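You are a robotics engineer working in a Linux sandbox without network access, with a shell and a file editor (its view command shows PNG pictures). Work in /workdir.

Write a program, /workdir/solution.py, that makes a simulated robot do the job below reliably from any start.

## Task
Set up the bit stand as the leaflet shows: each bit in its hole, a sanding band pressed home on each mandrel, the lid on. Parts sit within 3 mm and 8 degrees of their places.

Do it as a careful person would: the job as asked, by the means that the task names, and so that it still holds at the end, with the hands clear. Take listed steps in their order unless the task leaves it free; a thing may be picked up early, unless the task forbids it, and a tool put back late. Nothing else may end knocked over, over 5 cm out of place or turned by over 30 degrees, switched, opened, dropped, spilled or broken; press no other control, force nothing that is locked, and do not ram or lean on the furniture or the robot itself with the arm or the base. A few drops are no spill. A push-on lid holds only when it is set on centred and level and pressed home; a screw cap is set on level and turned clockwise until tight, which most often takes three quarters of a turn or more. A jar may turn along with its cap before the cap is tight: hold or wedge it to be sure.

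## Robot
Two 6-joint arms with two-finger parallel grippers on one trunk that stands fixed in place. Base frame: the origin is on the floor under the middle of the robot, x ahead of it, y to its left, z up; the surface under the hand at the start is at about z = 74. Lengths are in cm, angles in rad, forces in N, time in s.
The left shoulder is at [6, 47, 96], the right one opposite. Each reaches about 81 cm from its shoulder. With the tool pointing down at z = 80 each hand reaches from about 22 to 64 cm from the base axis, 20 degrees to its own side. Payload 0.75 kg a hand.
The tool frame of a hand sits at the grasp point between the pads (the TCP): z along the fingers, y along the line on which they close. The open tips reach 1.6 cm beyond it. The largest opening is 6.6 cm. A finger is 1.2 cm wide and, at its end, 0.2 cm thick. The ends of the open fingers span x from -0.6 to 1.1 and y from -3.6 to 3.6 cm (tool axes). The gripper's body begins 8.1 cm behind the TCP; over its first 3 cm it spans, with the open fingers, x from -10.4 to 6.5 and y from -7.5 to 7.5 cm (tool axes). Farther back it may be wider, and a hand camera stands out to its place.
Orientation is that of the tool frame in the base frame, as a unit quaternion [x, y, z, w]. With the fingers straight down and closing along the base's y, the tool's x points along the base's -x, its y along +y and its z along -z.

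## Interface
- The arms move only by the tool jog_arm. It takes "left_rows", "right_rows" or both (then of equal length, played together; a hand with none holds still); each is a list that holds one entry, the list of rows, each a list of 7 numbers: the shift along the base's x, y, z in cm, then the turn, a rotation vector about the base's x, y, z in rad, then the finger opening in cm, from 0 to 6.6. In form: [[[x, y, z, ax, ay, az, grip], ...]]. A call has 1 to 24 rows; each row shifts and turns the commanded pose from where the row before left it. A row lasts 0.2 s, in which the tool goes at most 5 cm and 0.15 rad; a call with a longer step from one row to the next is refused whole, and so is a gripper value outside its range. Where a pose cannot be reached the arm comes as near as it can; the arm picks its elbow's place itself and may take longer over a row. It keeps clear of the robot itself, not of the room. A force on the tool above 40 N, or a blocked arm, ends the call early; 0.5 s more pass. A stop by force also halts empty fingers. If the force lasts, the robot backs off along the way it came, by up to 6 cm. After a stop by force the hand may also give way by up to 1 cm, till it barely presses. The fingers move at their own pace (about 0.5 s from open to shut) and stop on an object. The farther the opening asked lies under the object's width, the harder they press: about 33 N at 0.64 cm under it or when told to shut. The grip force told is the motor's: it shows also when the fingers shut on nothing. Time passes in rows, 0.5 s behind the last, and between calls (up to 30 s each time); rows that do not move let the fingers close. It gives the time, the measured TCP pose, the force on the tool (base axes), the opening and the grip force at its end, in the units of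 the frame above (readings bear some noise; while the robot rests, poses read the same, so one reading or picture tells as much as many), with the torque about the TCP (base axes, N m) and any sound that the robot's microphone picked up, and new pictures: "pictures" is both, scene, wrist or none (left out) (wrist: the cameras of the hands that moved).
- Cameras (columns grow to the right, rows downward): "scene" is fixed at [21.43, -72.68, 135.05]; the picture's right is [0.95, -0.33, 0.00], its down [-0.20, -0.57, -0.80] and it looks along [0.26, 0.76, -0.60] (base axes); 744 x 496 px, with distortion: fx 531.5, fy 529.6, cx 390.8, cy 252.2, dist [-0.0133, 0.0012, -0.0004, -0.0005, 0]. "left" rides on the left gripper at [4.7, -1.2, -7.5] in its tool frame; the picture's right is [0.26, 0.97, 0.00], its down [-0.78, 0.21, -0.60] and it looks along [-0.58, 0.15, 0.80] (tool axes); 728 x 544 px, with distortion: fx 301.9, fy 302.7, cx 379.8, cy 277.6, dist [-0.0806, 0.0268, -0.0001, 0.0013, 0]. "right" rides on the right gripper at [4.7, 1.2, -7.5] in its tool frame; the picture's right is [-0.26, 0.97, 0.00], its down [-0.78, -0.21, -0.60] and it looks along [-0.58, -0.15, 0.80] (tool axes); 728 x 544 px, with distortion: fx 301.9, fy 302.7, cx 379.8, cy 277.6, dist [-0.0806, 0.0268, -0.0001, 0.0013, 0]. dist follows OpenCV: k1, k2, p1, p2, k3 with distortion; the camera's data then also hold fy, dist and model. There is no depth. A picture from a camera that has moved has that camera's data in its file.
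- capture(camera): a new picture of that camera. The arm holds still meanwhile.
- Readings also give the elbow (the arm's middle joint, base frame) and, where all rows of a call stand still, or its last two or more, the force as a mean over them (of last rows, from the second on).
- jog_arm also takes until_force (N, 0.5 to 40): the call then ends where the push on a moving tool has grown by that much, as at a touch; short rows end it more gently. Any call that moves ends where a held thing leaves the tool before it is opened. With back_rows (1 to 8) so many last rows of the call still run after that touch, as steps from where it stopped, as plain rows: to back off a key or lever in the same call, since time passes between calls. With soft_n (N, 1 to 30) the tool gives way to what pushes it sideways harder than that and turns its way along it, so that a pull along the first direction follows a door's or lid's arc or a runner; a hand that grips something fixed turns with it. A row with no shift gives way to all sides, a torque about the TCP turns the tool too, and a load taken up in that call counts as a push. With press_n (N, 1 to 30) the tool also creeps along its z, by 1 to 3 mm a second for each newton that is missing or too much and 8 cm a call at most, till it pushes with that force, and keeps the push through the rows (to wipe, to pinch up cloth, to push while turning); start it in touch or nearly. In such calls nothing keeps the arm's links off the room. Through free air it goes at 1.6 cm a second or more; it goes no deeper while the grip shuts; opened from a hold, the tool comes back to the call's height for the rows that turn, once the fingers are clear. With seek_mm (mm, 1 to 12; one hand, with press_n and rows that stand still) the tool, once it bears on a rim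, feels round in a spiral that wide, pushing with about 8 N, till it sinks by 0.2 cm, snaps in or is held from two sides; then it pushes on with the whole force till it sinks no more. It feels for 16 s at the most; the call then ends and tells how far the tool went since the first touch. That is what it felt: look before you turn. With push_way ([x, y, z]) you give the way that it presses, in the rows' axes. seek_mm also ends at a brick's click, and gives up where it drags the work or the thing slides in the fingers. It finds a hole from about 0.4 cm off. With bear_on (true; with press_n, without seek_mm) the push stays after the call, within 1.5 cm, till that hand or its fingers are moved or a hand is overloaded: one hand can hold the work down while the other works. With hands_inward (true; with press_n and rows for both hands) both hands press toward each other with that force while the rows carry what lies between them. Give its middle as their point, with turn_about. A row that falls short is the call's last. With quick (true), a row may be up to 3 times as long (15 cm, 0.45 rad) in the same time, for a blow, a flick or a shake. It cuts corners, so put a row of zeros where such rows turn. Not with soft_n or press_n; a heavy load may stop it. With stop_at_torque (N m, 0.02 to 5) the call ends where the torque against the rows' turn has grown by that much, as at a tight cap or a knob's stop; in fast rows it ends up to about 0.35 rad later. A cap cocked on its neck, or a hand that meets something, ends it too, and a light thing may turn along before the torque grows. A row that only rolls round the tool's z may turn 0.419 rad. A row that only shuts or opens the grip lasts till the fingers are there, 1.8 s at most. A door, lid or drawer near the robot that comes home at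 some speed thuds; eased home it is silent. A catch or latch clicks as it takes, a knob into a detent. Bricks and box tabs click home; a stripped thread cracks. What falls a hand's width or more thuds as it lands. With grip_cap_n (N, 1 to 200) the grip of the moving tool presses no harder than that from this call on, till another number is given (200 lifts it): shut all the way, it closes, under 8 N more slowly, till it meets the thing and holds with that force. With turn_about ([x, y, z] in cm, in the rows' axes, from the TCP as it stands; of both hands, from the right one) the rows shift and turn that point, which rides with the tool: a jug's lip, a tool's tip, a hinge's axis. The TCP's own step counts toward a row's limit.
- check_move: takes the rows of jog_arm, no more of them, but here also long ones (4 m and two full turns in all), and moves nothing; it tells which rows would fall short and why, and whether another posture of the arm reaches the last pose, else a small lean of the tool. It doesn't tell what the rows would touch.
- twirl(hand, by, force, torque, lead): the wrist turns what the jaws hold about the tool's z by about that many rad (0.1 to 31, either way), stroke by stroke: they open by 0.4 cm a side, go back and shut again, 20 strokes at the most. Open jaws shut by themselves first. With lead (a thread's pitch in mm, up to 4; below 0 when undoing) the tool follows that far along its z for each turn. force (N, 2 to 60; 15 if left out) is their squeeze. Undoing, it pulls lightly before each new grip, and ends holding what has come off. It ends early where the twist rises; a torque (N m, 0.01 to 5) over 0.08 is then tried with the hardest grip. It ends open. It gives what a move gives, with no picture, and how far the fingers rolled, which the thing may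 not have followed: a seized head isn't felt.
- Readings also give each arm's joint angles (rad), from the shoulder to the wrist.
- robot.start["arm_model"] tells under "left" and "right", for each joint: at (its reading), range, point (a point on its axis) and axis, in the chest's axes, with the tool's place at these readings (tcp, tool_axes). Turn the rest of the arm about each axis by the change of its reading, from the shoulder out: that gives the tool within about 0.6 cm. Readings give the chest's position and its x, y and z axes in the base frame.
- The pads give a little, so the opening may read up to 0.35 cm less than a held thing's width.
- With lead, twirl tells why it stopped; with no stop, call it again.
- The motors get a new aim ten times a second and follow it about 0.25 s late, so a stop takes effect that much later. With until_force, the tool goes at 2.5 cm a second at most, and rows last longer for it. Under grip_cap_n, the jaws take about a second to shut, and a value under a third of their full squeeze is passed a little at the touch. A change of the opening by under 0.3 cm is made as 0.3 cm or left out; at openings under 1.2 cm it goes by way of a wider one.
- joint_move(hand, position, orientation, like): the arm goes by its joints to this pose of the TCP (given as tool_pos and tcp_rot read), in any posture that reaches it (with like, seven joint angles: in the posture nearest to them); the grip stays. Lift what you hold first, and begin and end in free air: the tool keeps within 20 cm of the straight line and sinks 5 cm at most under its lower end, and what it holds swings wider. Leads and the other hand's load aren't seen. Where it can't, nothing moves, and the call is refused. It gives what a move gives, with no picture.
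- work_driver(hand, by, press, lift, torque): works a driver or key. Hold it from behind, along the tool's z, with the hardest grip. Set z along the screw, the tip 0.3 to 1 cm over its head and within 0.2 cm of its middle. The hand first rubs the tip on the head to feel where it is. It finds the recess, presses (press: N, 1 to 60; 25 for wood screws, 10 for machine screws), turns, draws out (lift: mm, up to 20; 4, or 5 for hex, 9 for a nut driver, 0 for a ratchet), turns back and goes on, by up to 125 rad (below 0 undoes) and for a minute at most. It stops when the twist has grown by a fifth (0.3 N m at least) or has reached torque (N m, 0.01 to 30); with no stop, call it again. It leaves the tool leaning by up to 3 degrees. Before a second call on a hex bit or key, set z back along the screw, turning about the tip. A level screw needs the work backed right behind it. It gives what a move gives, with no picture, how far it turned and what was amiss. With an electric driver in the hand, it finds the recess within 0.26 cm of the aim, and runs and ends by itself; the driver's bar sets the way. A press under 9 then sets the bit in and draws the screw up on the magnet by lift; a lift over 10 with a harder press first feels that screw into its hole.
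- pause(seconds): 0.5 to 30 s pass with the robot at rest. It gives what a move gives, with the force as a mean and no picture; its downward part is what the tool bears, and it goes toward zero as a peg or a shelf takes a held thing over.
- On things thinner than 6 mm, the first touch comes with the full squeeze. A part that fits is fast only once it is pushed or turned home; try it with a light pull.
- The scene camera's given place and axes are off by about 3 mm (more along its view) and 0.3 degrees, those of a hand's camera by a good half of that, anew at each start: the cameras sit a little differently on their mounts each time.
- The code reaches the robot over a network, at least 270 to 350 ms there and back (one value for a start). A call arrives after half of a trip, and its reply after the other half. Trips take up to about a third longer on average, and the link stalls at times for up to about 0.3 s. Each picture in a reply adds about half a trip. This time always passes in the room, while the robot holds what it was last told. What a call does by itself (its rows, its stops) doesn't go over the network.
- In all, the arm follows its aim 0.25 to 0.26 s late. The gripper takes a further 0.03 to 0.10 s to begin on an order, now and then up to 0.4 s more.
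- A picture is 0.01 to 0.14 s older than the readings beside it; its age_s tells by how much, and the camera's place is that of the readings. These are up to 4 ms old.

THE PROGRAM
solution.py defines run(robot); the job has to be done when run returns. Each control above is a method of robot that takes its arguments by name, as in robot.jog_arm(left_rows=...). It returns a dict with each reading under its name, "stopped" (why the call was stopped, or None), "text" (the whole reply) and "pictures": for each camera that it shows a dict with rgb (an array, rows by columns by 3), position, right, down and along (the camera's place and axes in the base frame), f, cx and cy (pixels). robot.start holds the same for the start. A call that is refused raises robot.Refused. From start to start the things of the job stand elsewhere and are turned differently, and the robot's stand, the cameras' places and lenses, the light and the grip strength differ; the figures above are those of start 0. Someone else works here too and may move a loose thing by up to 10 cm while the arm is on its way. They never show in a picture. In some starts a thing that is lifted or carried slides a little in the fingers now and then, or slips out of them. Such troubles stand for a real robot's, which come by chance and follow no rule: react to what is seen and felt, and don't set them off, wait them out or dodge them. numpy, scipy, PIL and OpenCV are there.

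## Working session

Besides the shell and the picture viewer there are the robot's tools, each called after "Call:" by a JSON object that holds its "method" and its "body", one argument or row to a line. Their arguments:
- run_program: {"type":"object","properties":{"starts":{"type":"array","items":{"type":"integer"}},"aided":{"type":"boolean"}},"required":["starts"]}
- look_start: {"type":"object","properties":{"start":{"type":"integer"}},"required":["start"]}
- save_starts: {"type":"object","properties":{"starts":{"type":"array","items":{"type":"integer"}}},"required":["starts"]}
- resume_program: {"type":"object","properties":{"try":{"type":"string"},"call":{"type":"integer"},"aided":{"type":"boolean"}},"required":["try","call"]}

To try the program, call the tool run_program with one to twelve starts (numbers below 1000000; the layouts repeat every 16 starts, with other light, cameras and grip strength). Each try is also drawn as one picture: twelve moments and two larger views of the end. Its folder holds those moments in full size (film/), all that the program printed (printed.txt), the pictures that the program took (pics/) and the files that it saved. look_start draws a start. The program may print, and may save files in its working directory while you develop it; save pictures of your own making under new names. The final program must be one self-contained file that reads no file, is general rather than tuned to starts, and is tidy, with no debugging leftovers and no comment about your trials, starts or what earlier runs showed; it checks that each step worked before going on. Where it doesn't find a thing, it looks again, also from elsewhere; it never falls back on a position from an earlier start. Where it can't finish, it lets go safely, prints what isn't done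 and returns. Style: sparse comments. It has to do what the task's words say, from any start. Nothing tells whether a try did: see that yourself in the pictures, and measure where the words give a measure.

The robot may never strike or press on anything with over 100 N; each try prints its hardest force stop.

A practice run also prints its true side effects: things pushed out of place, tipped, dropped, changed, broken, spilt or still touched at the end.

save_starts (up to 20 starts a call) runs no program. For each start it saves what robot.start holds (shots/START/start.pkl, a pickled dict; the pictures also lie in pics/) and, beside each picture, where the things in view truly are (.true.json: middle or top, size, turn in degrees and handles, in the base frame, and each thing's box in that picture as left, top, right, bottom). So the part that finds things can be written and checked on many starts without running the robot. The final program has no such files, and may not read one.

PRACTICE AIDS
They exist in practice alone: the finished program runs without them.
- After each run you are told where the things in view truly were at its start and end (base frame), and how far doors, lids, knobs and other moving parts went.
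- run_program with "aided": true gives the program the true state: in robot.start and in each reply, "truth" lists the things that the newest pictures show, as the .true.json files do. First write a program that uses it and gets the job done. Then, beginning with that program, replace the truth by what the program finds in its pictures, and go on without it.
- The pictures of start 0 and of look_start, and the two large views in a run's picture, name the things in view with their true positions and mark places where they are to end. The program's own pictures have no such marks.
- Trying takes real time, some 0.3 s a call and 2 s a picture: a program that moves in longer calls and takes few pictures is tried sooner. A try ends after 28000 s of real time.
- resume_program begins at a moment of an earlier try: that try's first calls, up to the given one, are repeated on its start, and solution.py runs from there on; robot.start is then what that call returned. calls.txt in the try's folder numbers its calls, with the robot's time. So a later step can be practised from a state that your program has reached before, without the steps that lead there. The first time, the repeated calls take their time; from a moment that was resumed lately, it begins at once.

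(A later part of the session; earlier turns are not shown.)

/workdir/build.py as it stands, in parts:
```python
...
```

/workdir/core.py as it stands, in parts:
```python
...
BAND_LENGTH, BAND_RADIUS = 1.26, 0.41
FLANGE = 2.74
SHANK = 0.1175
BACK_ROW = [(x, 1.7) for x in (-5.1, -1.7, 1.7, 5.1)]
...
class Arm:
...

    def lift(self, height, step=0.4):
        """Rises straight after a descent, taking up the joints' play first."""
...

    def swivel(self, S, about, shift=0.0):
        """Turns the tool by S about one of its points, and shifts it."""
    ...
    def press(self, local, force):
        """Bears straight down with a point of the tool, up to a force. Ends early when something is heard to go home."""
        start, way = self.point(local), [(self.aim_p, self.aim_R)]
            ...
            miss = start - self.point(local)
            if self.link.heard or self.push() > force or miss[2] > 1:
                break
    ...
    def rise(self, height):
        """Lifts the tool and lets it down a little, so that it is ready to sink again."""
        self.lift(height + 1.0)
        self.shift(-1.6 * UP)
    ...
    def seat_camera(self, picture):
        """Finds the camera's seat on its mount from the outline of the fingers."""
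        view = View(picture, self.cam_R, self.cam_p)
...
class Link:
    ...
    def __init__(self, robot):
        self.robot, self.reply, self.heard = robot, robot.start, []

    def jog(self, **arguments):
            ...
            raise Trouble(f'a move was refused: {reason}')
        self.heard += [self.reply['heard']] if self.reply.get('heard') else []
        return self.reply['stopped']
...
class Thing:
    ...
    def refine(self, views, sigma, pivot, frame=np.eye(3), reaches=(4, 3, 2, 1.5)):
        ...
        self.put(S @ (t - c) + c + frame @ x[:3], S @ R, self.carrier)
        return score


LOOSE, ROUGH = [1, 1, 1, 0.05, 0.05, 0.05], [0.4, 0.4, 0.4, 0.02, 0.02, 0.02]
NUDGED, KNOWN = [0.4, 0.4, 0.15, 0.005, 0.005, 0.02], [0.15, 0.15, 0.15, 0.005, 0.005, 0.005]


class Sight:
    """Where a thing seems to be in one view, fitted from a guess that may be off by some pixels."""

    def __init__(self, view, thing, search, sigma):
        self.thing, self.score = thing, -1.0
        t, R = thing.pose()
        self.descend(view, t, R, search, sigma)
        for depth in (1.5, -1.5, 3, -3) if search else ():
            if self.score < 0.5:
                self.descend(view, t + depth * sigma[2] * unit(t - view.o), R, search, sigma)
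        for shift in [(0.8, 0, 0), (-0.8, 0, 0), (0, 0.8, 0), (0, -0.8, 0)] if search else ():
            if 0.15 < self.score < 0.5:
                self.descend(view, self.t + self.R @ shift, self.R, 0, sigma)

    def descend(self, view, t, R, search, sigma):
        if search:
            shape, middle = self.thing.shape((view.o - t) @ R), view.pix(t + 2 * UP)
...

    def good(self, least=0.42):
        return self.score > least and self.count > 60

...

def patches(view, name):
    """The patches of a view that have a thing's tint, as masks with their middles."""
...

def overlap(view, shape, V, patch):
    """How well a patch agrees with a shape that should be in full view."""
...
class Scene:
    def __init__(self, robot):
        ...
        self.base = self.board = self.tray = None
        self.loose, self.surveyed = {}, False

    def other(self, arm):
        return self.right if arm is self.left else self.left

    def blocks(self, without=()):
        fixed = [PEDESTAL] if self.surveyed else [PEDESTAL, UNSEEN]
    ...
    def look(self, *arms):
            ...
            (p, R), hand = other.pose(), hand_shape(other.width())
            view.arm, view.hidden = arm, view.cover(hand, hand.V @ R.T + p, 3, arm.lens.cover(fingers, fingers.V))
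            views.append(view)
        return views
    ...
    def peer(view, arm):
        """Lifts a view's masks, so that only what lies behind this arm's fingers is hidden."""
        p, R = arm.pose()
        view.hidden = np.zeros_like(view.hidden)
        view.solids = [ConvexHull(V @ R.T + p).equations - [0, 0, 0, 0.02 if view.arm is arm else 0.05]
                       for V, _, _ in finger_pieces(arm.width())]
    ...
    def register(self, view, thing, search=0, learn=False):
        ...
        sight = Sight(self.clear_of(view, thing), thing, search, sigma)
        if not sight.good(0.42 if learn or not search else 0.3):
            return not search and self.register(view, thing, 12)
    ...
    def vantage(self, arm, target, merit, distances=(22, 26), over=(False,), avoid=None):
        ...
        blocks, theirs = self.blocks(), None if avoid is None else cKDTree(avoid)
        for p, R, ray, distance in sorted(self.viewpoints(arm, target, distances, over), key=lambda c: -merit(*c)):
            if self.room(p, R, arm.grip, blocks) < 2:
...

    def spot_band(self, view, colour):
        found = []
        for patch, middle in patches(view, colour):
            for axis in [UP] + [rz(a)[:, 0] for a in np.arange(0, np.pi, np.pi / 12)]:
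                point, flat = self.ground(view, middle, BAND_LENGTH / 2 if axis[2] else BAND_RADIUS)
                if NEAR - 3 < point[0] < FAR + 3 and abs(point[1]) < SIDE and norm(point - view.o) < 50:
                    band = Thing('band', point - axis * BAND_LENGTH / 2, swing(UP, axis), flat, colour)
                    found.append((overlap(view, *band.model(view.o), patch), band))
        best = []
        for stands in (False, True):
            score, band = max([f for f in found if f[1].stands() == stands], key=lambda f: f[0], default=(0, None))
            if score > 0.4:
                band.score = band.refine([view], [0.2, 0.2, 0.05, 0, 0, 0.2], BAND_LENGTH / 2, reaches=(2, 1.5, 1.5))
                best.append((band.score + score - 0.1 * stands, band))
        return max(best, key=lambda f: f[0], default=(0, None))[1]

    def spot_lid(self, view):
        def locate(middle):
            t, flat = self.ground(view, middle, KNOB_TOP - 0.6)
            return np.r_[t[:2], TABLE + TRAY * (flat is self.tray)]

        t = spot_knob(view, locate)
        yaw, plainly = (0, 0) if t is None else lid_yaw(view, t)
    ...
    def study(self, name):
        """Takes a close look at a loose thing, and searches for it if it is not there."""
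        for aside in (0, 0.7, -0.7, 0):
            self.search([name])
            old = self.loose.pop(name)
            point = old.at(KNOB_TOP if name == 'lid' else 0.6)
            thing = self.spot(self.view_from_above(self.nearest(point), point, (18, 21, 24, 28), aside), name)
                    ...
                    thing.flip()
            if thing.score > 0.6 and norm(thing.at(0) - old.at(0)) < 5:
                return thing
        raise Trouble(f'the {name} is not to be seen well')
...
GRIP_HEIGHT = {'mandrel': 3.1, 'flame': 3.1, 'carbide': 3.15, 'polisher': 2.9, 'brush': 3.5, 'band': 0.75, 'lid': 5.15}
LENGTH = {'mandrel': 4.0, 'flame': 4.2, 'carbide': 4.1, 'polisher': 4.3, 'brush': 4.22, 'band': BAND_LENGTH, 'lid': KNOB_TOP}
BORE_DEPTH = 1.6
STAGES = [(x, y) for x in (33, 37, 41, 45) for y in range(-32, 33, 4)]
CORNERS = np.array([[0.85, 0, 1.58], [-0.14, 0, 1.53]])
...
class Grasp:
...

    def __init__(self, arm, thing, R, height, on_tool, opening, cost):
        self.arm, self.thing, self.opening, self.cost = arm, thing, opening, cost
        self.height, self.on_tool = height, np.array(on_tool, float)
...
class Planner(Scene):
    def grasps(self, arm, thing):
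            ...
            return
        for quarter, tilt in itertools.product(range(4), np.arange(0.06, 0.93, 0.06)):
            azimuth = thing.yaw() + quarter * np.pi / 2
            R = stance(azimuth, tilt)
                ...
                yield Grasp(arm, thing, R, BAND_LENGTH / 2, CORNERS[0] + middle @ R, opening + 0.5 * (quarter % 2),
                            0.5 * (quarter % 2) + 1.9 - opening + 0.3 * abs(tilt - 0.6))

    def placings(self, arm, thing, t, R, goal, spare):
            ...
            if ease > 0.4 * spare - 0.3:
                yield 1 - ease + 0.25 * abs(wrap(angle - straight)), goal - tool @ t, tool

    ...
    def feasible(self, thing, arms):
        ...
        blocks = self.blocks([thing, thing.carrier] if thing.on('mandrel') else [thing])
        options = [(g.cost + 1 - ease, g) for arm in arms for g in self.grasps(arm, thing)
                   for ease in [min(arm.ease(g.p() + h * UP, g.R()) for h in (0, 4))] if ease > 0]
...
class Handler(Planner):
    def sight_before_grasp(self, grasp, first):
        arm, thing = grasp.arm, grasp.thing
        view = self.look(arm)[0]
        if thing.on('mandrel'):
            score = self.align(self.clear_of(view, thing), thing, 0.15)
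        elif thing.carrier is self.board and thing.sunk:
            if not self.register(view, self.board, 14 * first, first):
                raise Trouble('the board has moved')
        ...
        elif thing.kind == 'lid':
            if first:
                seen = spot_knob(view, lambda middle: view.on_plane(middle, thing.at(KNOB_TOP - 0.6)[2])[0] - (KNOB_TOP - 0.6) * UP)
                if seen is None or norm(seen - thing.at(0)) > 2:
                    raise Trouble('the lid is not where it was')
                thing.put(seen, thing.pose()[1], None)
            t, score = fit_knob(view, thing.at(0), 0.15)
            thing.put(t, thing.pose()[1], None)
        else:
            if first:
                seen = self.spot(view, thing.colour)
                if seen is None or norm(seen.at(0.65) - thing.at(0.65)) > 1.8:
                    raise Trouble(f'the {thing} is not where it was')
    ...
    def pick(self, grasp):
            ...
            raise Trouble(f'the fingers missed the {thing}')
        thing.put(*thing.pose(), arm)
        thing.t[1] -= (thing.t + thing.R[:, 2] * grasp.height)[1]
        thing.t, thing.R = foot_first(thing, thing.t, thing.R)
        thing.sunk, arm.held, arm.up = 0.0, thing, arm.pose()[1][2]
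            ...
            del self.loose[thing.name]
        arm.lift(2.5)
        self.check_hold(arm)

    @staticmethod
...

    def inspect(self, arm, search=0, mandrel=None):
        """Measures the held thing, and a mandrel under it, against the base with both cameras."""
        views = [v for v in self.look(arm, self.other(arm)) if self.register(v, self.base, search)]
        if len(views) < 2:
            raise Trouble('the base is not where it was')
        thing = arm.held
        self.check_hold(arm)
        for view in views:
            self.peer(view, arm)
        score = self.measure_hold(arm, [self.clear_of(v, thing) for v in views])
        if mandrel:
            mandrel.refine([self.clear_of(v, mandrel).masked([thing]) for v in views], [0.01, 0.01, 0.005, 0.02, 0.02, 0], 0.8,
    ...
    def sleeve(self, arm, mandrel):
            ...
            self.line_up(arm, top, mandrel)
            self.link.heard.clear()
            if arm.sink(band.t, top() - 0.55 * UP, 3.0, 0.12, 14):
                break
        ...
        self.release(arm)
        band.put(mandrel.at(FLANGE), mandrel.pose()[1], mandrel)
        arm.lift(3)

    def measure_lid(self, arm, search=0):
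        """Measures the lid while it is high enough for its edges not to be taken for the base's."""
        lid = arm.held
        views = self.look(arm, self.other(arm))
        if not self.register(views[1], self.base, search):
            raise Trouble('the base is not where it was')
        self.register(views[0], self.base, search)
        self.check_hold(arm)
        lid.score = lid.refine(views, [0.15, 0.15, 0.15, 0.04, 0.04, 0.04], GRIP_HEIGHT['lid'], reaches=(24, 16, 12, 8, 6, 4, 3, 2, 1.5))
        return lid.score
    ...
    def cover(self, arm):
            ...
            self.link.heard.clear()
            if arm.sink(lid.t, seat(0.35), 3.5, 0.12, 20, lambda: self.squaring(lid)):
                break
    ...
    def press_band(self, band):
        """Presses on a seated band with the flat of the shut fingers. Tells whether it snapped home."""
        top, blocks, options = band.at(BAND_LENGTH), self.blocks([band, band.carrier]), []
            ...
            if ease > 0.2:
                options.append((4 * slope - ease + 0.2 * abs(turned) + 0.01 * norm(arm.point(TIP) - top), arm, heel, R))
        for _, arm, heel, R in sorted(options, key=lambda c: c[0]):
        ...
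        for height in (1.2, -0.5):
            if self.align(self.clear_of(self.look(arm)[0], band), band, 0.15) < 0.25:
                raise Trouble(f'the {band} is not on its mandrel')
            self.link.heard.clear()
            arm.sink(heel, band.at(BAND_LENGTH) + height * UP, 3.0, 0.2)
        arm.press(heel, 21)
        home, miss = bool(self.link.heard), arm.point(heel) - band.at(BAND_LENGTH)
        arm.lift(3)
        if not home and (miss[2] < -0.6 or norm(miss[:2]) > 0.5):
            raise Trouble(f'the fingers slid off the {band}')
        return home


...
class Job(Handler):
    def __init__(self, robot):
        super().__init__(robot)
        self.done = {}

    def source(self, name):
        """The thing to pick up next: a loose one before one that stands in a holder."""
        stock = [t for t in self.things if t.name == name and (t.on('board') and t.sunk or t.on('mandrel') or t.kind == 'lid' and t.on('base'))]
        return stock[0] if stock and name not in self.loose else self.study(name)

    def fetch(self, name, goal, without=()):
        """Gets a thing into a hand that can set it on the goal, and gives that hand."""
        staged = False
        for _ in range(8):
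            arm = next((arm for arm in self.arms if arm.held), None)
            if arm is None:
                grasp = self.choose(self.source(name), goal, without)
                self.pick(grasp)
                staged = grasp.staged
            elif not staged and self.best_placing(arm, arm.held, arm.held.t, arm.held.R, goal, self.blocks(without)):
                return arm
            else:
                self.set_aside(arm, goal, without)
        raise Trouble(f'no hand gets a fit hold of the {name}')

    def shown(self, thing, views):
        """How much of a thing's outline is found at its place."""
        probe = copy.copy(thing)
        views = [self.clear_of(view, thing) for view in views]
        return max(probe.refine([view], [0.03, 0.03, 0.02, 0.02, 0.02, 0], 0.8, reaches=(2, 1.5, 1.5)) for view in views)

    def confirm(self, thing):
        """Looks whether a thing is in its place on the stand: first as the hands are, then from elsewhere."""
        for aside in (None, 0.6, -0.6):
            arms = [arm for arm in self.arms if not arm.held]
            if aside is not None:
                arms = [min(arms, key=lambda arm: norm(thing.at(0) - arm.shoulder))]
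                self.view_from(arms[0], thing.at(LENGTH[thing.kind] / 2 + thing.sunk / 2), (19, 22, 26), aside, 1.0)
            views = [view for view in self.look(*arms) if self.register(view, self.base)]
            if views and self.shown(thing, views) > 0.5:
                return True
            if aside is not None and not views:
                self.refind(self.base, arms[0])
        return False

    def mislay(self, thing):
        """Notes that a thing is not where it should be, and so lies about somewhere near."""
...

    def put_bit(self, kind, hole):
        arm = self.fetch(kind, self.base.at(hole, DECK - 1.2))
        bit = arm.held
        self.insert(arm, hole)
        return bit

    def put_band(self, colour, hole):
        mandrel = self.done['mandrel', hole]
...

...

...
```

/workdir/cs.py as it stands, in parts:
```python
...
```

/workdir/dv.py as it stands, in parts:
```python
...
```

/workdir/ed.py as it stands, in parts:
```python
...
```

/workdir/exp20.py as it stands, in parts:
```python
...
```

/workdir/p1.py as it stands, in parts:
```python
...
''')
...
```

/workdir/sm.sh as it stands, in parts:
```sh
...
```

View /workdir/v/a.png

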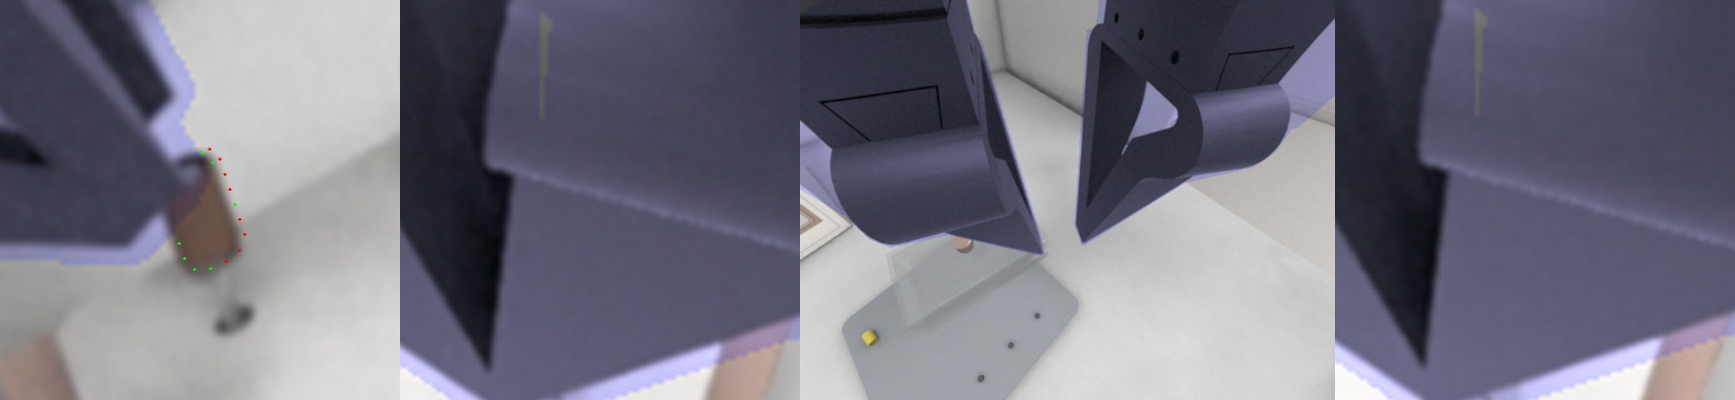

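```bash
cd /workdir && python - <<'E'
from ed import *
# ---- arm
between('d','    def lift(self','    def swivel','''    def lift(self, height, step=0.5):
        """Rises straight, taking up the joints' play first."""
        goal = self.point(TIP) + height * UP
        q = self.inverse(self.aim_p, self.aim_R)
        way = self.inverse(self.aim_p + UP, self.aim_R) - q
        self.send(self.rows_through([self.forward(q + 1.7 * PLAY * np.clip(way / 0.004, -1, 1))[:2]]))
        for _ in range(int(height / step) + 8):
            miss = goal - self.point(TIP)
            rise = min(miss[2], step if height - miss[2] < 1.3 else 1.5)
            if miss[2] < 0.25 or self.shift(np.r_[np.clip(0.6 * miss[:2], -0.3, 0.3), rise]):
                break

''')
sub('d',("self.lift(height + 1.0)","self.lift(height + 0.7)"),
 ("if self.link.heard or self.push() > force or miss[2] > 1:","if self.link.snapped or self.push() > force or miss[2] > 1:"),
 ("Ends early when something is heard to go home.","Ends early when something snaps home."),
 ("self.robot, self.reply, self.heard = robot, robot.start, []","self.robot, self.reply, self.snapped = robot, robot.start, False"),
 ("self.heard += [self.reply['heard']] if self.reply.get('heard') else []","self.snapped |= any(sound in str(self.reply.get('heard')) for sound in ('snap', 'click'))"))
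# ---- world
sub('e',("def good(self, least=0.42):\n        return self.score > least and self.count > 60","def good(self):\n        return self.score > (0.47 if self.thing.kind == 'base' else 0.42) and self.count > 60"),
 ("            if self.score < 0.5:","            if self.score < 0.6:"),("if 0.15 < self.score < 0.5:","if 0.15 < self.score < 0.6:"),
 ('''        return score


LOOSE''','''        return score

    def middle(self):
        return self.at((LENGTH[self.kind] + self.sunk) / 2)

    def trace(self, view, spread, reaches=(8, 6, 4, 3, 2, 1.5)):
        """Fits its place and turn at its height. Gives the score, and how much farther off its size makes it seem."""
        (t, R), c = self.pose(), self.middle()
        shape, V = self.model(view.o)
        frame = np.c_[np.eye(3)[:, :2], unit(c - view.o)]
        x, score, _, _ = fit([view], shape, lambda x: (V - c) @ rz(x[3]).T + c + frame @ x[:3],
                             [spread, spread, 0.5, 1e-5 if self.stands() else 0.15], reaches=reaches, step=1.5)
        self.put(rz(x[3]) @ (t - c) + view.on_plane(view.pix(c + frame @ x[:3]), c[2])[0], rz(x[3]) @ R, self.carrier)
        return score, x[2]

    def exposure(self, view):
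        """The share of its outline that is not hidden in a view."""
        bare = copy.copy(view)
        bare.hidden, bare.solids = np.zeros_like(view.hidden), []
        return len(view.outline(*self.model(view.o))[0]) / max(len(bare.outline(*self.model(view.o))[0]), 12)


LOOSE'''))
sub('h',("LENGTH = {'mandrel': 4.0, 'flame': 4.2, 'carbide': 4.1, 'polisher': 4.3, 'brush': 4.22, 'band': BAND_LENGTH, 'lid': KNOB_TOP}\n",""))
sub('b',("FLANGE = 2.74\n","LENGTH = {'mandrel': 4.0, 'flame': 4.2, 'carbide': 4.1, 'polisher': 4.3, 'brush': 4.22, 'band': BAND_LENGTH, 'lid': KNOB_TOP}\nFLANGE = 2.74\n"))
# ---- find
between('f','def patches','def overlap','''def tinted(view, name):
    tint = np.array(TINTS[name])
    along, across = view.tints @ unit(tint), view.tints @ unit(tint[::-1] * [1, -1])
    return (along > 0.5 * norm(tint)) & (np.abs(across) < 0.35 * along) & (view.hidden == 0)


def patches(view, name):
    """The patches of a view that have a thing's tint, as masks with their middles."""
    _, labels, stats, middles = cv2.connectedComponentsWithStats(np.uint8(tinted(view, name)))
    for k in np.flatnonzero(stats[1:, 4] > 15) + 1:
        own = view.tints[labels == k]
        core = np.median(own[norm(own) >= np.median(norm(own))], axis=0)
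        if tint_gap(core, TINTS[name]) < 0.4 + min(tint_gap(core, other) for other in TINTS.values()):
            yield labels == k, middles[k]


''')
# ---- scene
sub('g',("        if not sight.good(0.42 if learn or not search else 0.3):","        if not sight.good():"),
 ("        self.loose, self.surveyed = {}, False\n","        self.loose, self.surveyed = {}, False\n        self.dice, self.unrest = np.random.default_rng(0), 0.0\n"),
 ("    def blocks(self, without=()):","    def whim(self):\n        \"\"\"A small random cost, so that what has failed is next tried in another way.\"\"\"\n        return self.unrest * self.dice.random()\n\n    def blocks(self, without=()):"),
 ("key=lambda c: -merit(*c))","key=lambda c: self.whim() - merit(*c))"))
between('g','    def spot_band','    def spot_lid','''    def spot_band(self, view, colour):
        """The band of a colour, be it lying, standing or on a mandrel."""
        guesses = {}
        for patch, middle in patches(view, colour):
            places = [(*self.ground(view, middle, BAND_LENGTH / 2 if axis[2] else BAND_RADIUS), axis)
                      for axis in [UP] + [rz(a)[:, 0] for a in np.arange(0, np.pi, np.pi / 12)]]
            for mandrel in (t for t in self.things if t.kind == 'mandrel' and t.on('base')):
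                point = view.on_plane(middle, mandrel.at(FLANGE + BAND_LENGTH / 2)[2])[0]
                places += [(point, mandrel, UP)] * bool(norm(point - mandrel.at(FLANGE + BAND_LENGTH / 2)) < 0.7)
            for point, carrier, axis in places:
                if NEAR - 3 < point[0] < FAR + 3 and abs(point[1]) < SIDE and norm(point - view.o) < 50:
                    band = Thing('band', point - axis * BAND_LENGTH / 2, swing(UP, axis), carrier, colour)
                    guesses.setdefault((band.stands(), band.on('mandrel')), []).append((overlap(view, *band.model(view.o), patch), band))
        best = []
        for alike in guesses.values():
            share, band = max(alike, key=lambda g: g[0])
            if share > 0.35:
                band.score, depth = band.trace(view, 0.2, (4, 3, 2, 1.5, 1.5))
                best.append((band.score + share - 0.2 * abs(depth) - 0.1 * band.stands() + 0.2 * band.on('mandrel'), band))
        return max(best, key=lambda f: f[0], default=(0, None))[1]

''')
sub('g',("""            if thing.score > 0.6 and norm(thing.at(0) - old.at(0)) < 5:
                return thing""","""            if thing.score > 0.7 - 0.05 * k and norm(thing.middle() - old.middle()) < 5:
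                if thing.on('mandrel'):
                    thing.put(thing.carrier.at(FLANGE), thing.carrier.pose()[1], thing.carrier)
                    del self.loose[name]
                return thing"""),("for aside in (0, 0.7, -0.7, 0):","for k, aside in enumerate((0, 0.7, -0.7, 0.3, -0.3)):"),
 ("point = old.at(KNOB_TOP if name == 'lid' else 0.6)","point = old.at(KNOB_TOP) if name == 'lid' else old.middle()"))
# ---- handling
sub('h',("""            if first:
                seen = self.spot(view, thing.colour)
                if seen is None or norm(seen.at(0.65) - thing.at(0.65)) > 1.8:
                    raise Trouble(f'the {thing} is not where it was')
                thing.put(thing.at(0) + seen.at(0.65) - thing.at(0.65), thing.pose()[1], thing.carrier)
                self.align(view, thing, 0.4)
            score = thing.refine([view], [0.15, 0.15, 0.01, 0, 0, 0.1], 0.65, reaches=(8, 6, 4, 3, 2, 1.5))
        if score < 0.15:""","""            if first:
                seen = self.spot(view, thing.name)
                if seen is None or norm(seen.middle() - thing.middle()) > 1.8:
                    raise Trouble(f'the {thing} is not where it was')
                thing.put(thing.at(0) + (seen.middle() - thing.middle()) * [1, 1, 0], thing.pose()[1], thing.carrier)
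                thing.trace(view, 0.15)
                self.align(view, thing, 0.4)
            thing.put(thing.at(0) + view.on_plane(view.pix(thing.middle()) + view.match(*thing.model(view.o), 12)[0], thing.middle()[2])[0]
                      - thing.middle(), thing.pose()[1], thing.carrier)
            score = thing.trace(view, 0.15)[0]
        if score < 0.3:"""),
 ("""        thing.t[1] -= (thing.t + thing.R[:, 2] * grasp.height)[1]
""","""        if grasp.skew:
            S = swing(thing.R[:, 2], thing.R[:, 2] * [1, 0, 1])
            thing.t, thing.R = thing.t + grasp.height * (thing.R - S @ thing.R)[:, 2], S @ thing.R
        thing.t[1] -= (thing.t + thing.R[:, 2] * grasp.height)[1]
"""),
 ("        arm.lift(2.5)\n        self.check_hold(arm)","        arm.lift(2.2, 0.3 if sleeved else 0.5)\n        self.check_hold(arm)"),
 ("        thing.put(*thing.pose(), arm)\n","        sleeved = thing.on('mandrel')\n        thing.put(*thing.pose(), arm)\n"),
 ("def __init__(self, arm, thing, R, height, on_tool, opening, cost):\n        self.arm, self.thing, self.opening, self.cost = arm, thing, opening, cost","def __init__(self, arm, thing, R, height, on_tool, opening, cost, skew=0.0):\n        self.arm, self.thing, self.opening, self.cost, self.skew = arm, thing, opening, cost, skew"),
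 ("""        for quarter, tilt in itertools.product(range(4), np.arange(0.06, 0.93, 0.06)):
            azimuth = thing.yaw() + quarter * np.pi / 2""","""        for quarter, skew, tilt in itertools.product(range(4), (0, -0.35, 0.35), np.arange(0.06, 0.93, 0.06)):
            if skew and quarter % 2:
                continue
            azimuth = thing.yaw() + quarter * np.pi / 2 + skew"""),
 ("0.5 * (quarter % 2) + 1.9 - opening + 0.3 * abs(tilt - 0.6))","0.5 * (quarter % 2) + 1.9 - opening + 0.3 * abs(tilt - 0.6) + 3 * abs(skew), skew)"),
 ("options = [(g.cost + 1 - ease, g) for arm","options = [(g.cost + 1 - ease + self.whim(), g) for arm"),
 ("yield 1 - ease + 0.25 * abs(wrap(angle - straight)), goal","yield 1 - ease + 0.25 * abs(wrap(angle - straight)) + self.whim(), goal"),
 ("            self.link.heard.clear()\n            if arm.sink(band.t","            if arm.sink(band.t"),
 ("            self.link.heard.clear()\n            if arm.sink(lid.t","            if arm.sink(lid.t"),
 ("""        views = [v for v in self.look(arm, self.other(arm)) if self.register(v, self.base, search)]
        if len(views) < 2:
            raise Trouble('the base is not where it was')
        thing = arm.held
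        self.check_hold(arm)
        for view in views:
            self.peer(view, arm)
        score = self.measure_hold(arm, [self.clear_of(v, thing) for v in views])
""","""        thing, views = arm.held, self.both_views(arm, search)
        for view in views:
            self.peer(view, arm)
        own, side = (self.clear_of(v, thing) for v in views)
        score = self.measure_hold(arm, [own, side])
        if score < 0.3 or thing.exposure(side) > 0.3 and copy.copy(thing).refine([side], np.zeros(6), 0, reaches=[1.5]) < 0.25:
            raise Trouble(f'the two cameras do not agree about the {thing}')
"""),
 ("    def inspect(self, arm","""    def both_views(self, arm, search):
        \"\"\"Views of the base from a hand that holds something and from the other. The first may show too little of it.\"\"\"
        views = self.look(arm, self.other(arm))
        self.check_hold(arm)
        if not self.register(views[1], self.base, search):
            raise Trouble('the base is not where it was')
        self.register(views[0], self.base, search)
        return views

    def inspect(self, arm"""),
 ("""        lid = arm.held
        views = self.look(arm, self.other(arm))
        if not self.register(views[1], self.base, search):
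            raise Trouble('the base is not where it was')
        self.register(views[0], self.base, search)
        self.check_hold(arm)
        lid.score""","""        lid, views = arm.held, self.both_views(arm, search)
        lid.score"""),
 ("""            if self.align(self.clear_of(self.look(arm)[0], band), band, 0.15) < 0.25:
                raise Trouble(f'the {band} is not on its mandrel')
            self.link.heard.clear()
""","""            view = self.look(arm)[0]
            found, view = self.register(view, self.base, 12), self.clear_of(view, band)
            if not (self.align(view, band, 0.15) > 0.5 if band.exposure(view) > 0.4 else found):
                raise Trouble(f'the {band} is not where it was')
"""),
 ("home, miss = bool(self.link.heard), arm.point(heel) - band.at(BAND_LENGTH)","miss = arm.point(heel) - band.at(BAND_LENGTH)"),
 ("        if not home and (miss","        if not self.link.snapped and (miss"),("        return home\n",""),
 ("fingers. Tells whether it snapped home.","fingers."),
 ("0.01 * norm(arm.point(TIP) - top), arm","0.01 * norm(arm.point(TIP) - top) + 0.2 * over + self.whim(), arm"),
 ("        arm.lift(2.5)\n\n    def sleeve","        arm.lift(2.0)\n\n    def sleeve"),
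 ("        band.put(mandrel.at(FLANGE), mandrel.pose()[1], mandrel)\n        arm.lift(3)","        band.put(mandrel.at(FLANGE), mandrel.pose()[1], mandrel)\n        arm.lift(2.5)"),
)
# ---- job
between('i','    def source','    def mislay','''    def source(self, name):
        """The thing to work on next: a held or a loose one before one that stands in a holder."""
        for thing in self.things:
            if thing.name == name and thing.carrier in self.arms:
                return thing
        stock = [t for t in self.things if t.name == name and (t.on('board') and t.sunk or t.on('mandrel'))]
        return stock[0] if stock and name not in self.loose else self.study(name)

    def fetch(self, thing, goal, without=()):
        """Gets a thing into a hand that can set it on the goal, and gives that hand."""
        for _ in range(4):
            arm, staged = thing.carrier, False
            if arm not in self.arms:
                grasp = self.choose(thing, goal, without)
                self.pick(grasp)
                arm, staged = grasp.arm, grasp.staged
            if not staged and self.best_placing(arm, thing, thing.t, thing.R, goal, self.blocks(without)):
                return arm
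            self.set_aside(arm, goal, without)
            thing = self.source(thing.name)
        raise Trouble(f'no hand gets a fit hold of the {thing}')

    def shown(self, thing, view):
        """Whether a view shows a thing at its place on the stand."""
        view, probe = self.clear_of(view, thing), copy.copy(thing)
        if thing.kind == 'lid':
            t, score = fit_knob(view, thing.at(0), 0.15)
            return score > 0.55 and norm(np.cross(t - thing.at(0), unit(thing.at(KNOB_TOP) - view.o))) < 0.25
        sigma = [0.1, 0.1, 0.06, 0.03, 0.03, 0] if thing.colour else [0.02, 0.02, 0.02, 0.03, 0.03, 0]
        score = probe.refine([view], sigma, 0.8, reaches=(4, 3, 2, 1.5))
        if thing.exposure(view) < 0.4 or norm(probe.middle() - thing.middle()) > 0.35:
            return False
        if thing.colour:
            return score > 0.6 and tinted(view, thing.colour)[view.cover(*probe.model(), 0) > view.hidden].mean() > 0.35
        return score > 0.5

    def confirm(self, thing):
        """Looks whether a thing is in its place on the stand: first as the hands are, then from elsewhere."""
        point = thing.at(KNOB_TOP) if thing.kind == 'lid' else thing.middle()
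        free = sorted((arm for arm in self.arms if not arm.held), key=lambda arm: norm(point - arm.shoulder))
        near = [arm for arm in free if norm(arm.point(TIP) - point) < 22]
        if near and any(self.register(view, self.base) and self.shown(thing, view) for view in self.look(*near)):
            return True
        for aside in (0.5, -0.5, 0):
            self.view_from(free[0], point, (19, 22, 26), aside, 1.0)
            view = self.look(free[0])[0]
            if not self.register(view, self.base, 12):
                self.refind(self.base, free[0])
            elif self.shown(thing, view):
                return True
        return False

''')
between('i','    def put_bit','    def do(self','''    def put_bit(self, kind, hole):
        arm = self.fetch(self.source(kind), self.base.at(hole, DECK - 1.2))
        bit = arm.held
        self.insert(arm, hole)
        return bit

    def put_band(self, colour, hole):
        mandrel = self.done['mandrel', hole]
        for _ in range(8):
            band = self.source(colour)
            if band.carrier is not mandrel or band.axis()[2] < 0:
                arm = self.fetch(band, mandrel.at(FLANGE - 0.15), [mandrel])
                band = arm.held
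                self.sleeve(arm, mandrel)
                if not self.confirm(band):
                    self.mislay(band)
                continue
            if not self.link.snapped and colour not in self.fast:
                self.press_band(band)
            if self.link.snapped or colour in self.fast:
                self.fast.add(colour)
                self.link.snapped = False
                return band
            band.flip()  # it only snaps on with one end first
            band.keyed = True
        raise Trouble(f'the {colour} band does not go home')

    def put_lid(self):
        arm = self.fetch(self.source('lid'), self.base.at(SEAT))
        lid = arm.held
        self.cover(arm)
        return lid

''')
sub('i',("        self.done = {}\n","        self.done, self.fast = {}, set()\n"),
 ("            try:\n                if k:","            try:\n                self.unrest = 0.08 * k\n                if k:"),
 ("        for thing in list(self.done.values()):\n            if not self.confirm(thing):","        for thing in list(self.done.values()):\n            if thing.kind != 'mandrel' and not self.confirm(thing):"))
sub('dv.py',("S.link.heard=[]","S.link.snapped=False; S.fast=getattr(S,'fast',set()); S.dice=np.random.default_rng(0); S.unrest=0.0"),("bool(arm.link.heard)","arm.link.snapped"),
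 ("def shown(r,S,thing,views):\n    print('   shown',thing,'%.2f'%r,'#%d'%D.n)","def shown(r,S,thing,view):\n    print('   shown',thing,r,view.arm.side,'#%d'%D.n)"),
 ("wrapm(Job,'shown',shown)","""wrapm(Job,'shown',shown)
def traced(r,th,view,*a):
    print('   trace',th,'%.2f %.2f'%r,'axis',th.axis(),'mid',th.middle(),th.carrier,[x[1:] for x in near(th.middle(),1.5)][:1],'#%d'%(D.n+1))
    box=int(np.clip(LENGTH.get(th.kind,4)*20,40,80)); save(dbg.draw(shade(view),[th.model(view.o)],box,200/box,rot=True),'trace')
wrapm(Thing,'trace',traced)"""),
 ("    if arm and not k.get('final'): return","    if arm and not k.get('final') or k.get('reaches')==[1.5]: return"))
sub('sm.sh',("refine|lift","trace|refine|lift"))
E
python build.py && cat > t64.py <<'E'
from cs import *
import core,dv
class A:
    def __init__(s,P): s.P=P
    def pose(s): return s.P
o={}
for k,(run,vs,th,P,T) in enumerate(load('hold')):
    a=A(P); th.put(*th.pose(),a); a.held=th
    with quiet(): s=dv._mh(a,vs); per=copy.copy(th).refine([vs[1]],[0]*6,0,reaches=[1.5])
    o.setdefault(th.kind,[]).append((s,per,th.exposure(vs[1])))
for k,v in o.items(): print(k,np.percentile(v,[0,3,10,50],axis=0).T)
S=Job.__new__(Job); S.things=[]; D.S=S
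for run,vs,th,T in load('shown'):
    r=[]
    for v in vs:
        v.arm=type('a',(),{'side':v.side})
        with quiet(): r.append(bool(S.shown(th,v)))
    print(run[-1],th.name[0],r,end=' | ') if th.colour or not any(r) else None
E
python t64.py
```

```text
mandrel [[0.46 0.52 0.56 0.68]
 [0.11 0.17 0.28 0.47]
 [0.46 0.49 0.51 0.62]]
band [[0.53 0.56 0.69 0.9 ]
 [0.   0.   0.   0.85]
 [0.   0.   0.   0.5 ]]
2 b [True, True] | 2 b [False, True] | 2 b [True] | 2 b [True] | 5 b [True, False] | 5 b [True] | 5 b [True] | 5 b [True, True] | 5 b [True] | 5 b [True] | 5 b [True] | 5 b [True] | 5 b [True] | 5 b [True] | 5 b [True] | 5 b [True] | 5 b [True] | 5 b [True] | 5 b [True] | 5 b [True] | 5 b [True] | 5 b [False, False] | 5 b [False] | 5 b [False] | 6 b [True, True] | 6 b [True, True] | 6 b [True] | 6 b [True] | 7 b [True, True] | 7 b [True] | 7 b [True] | 8 b [False, False] | 8 b [False] | 8 b [False] | 8 b [False, False] | 8 b [False] | 8 b [False] | 
```

```bash
cd /workdir && python - <<'E'
from ed import *
sub('g',("""            view.arm, view.hidden = arm, view.cover(hand, hand.V @ R.T + p, 3, arm.lens.cover(fingers, fingers.V))
""","""            view.arm, view.fingers = arm, arm.lens.cover(fingers, fingers.V)
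            view.hidden = view.cover(hand, hand.V @ R.T + p, 3, view.fingers.copy())
"""),
("""Lifts a view's masks, so that only what lies behind this arm's fingers is hidden.""","""Lifts the mask over a hand, so that only what lies behind its fingers is hidden."""),
("        view.hidden = np.zeros_like(view.hidden)\n        view.solids","        view.hidden = view.fingers * (view.arm is not arm)\n        view.solids"))
sub('h',("""        if score < 0.3 or thing.exposure(side) > 0.3 and copy.copy(thing).refine([side], np.zeros(6), 0, reaches=[1.5]) < 0.25:
""","""        if thing.colour and thing.exposure(side) > 0.3:
            score = min(score, copy.copy(thing).refine([side], np.zeros(6), 0, reaches=[1.5]))
        if score < 0.25:
"""))
E
python build.py; cat > exp21.py <<'E'
from dv import *
def run(robot):
    S=Job(robot); D.S=S; S.calibrate(); S.survey(); rng=np.random.default_rng(int(S.base.at(0)[0]*100))
    free=[s for s in itertools.product((36,42,48),range(-4,30,6)) if S.gaps(np.array([[*s,75.]]),S.blocks())[0].min()>3.5]
    rng.shuffle(free); spots=[np.r_[s,TABLE+4] for s in free]
    over=[S.base.at((0,0),5),S.board.at((0,-4.5),6),S.base.at((0,-6),5)]
    for k,name in enumerate(['mandrel','flame','carbide','polisher','brush','mandrel','mandrel','mandrel']):
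        try:
            th=S.source(name); arm=S.fetch(th,S.base.at(DECK)); goal=spots[k%len(spots)] if k<6 else over[(k+int(S.base.at(0)[0]))%3]
            b=S.best_placing(arm,th,th.t,th.R,goal,S.blocks()); S.travel(arm,*b[1:]); S.release(arm); S.things.remove(th); print('dropped',name,goal,S.link.reply.get('heard'))
            arm.lift(3)
        except Exception as e: print('fail',name,repr(e)); S.recover()
    checkpoint(S,name='dropped.pkl'); out=[]
    for k,place in enumerate([(42,8),(54,10),(42,-6),(40,24),(52,22),(38,12),(46,14),(44,2),(50,6),(36,20)]):
        for dist in ((26,30,35),(18,21,24)):
            t=np.r_[place,75.]; v=S.view_from_above(S.nearest(t) if k%3 else S.left,t,dist,(k%3-1)*.5); v.side=v.arm.side; v.arm=None; v.rgb=v.rgb.astype(np.float16); out.append((v,D.truth))
    pickle.dump(out,open('views.pkl','wb'))
E
cat > solution.py <<'E'
import sys, os, traceback, importlib; sys.path.append('/workdir')
from dev import Log
def run(robot):
    import pick
    exp=importlib.import_module(pick.exp(int(os.getcwd().split('start')[-1])))
    robot=Log(robot); out=sys.stdout; sys.stdout=open('out.txt','w',buffering=1)
    try: exp.run(robot)
    except Exception: traceback.print_exc(file=sys.stdout)
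    finally: robot.save(); sys.stdout.close(); sys.stdout=out
E
cp solution.py wrapper.py; echo "def exp(s): return 'exp21' if s in (0,1,3) else 'exp20'" > pick.py; rm -f runs/0[0-3]*/log.pkl.bak
```

```text
(no output)
```

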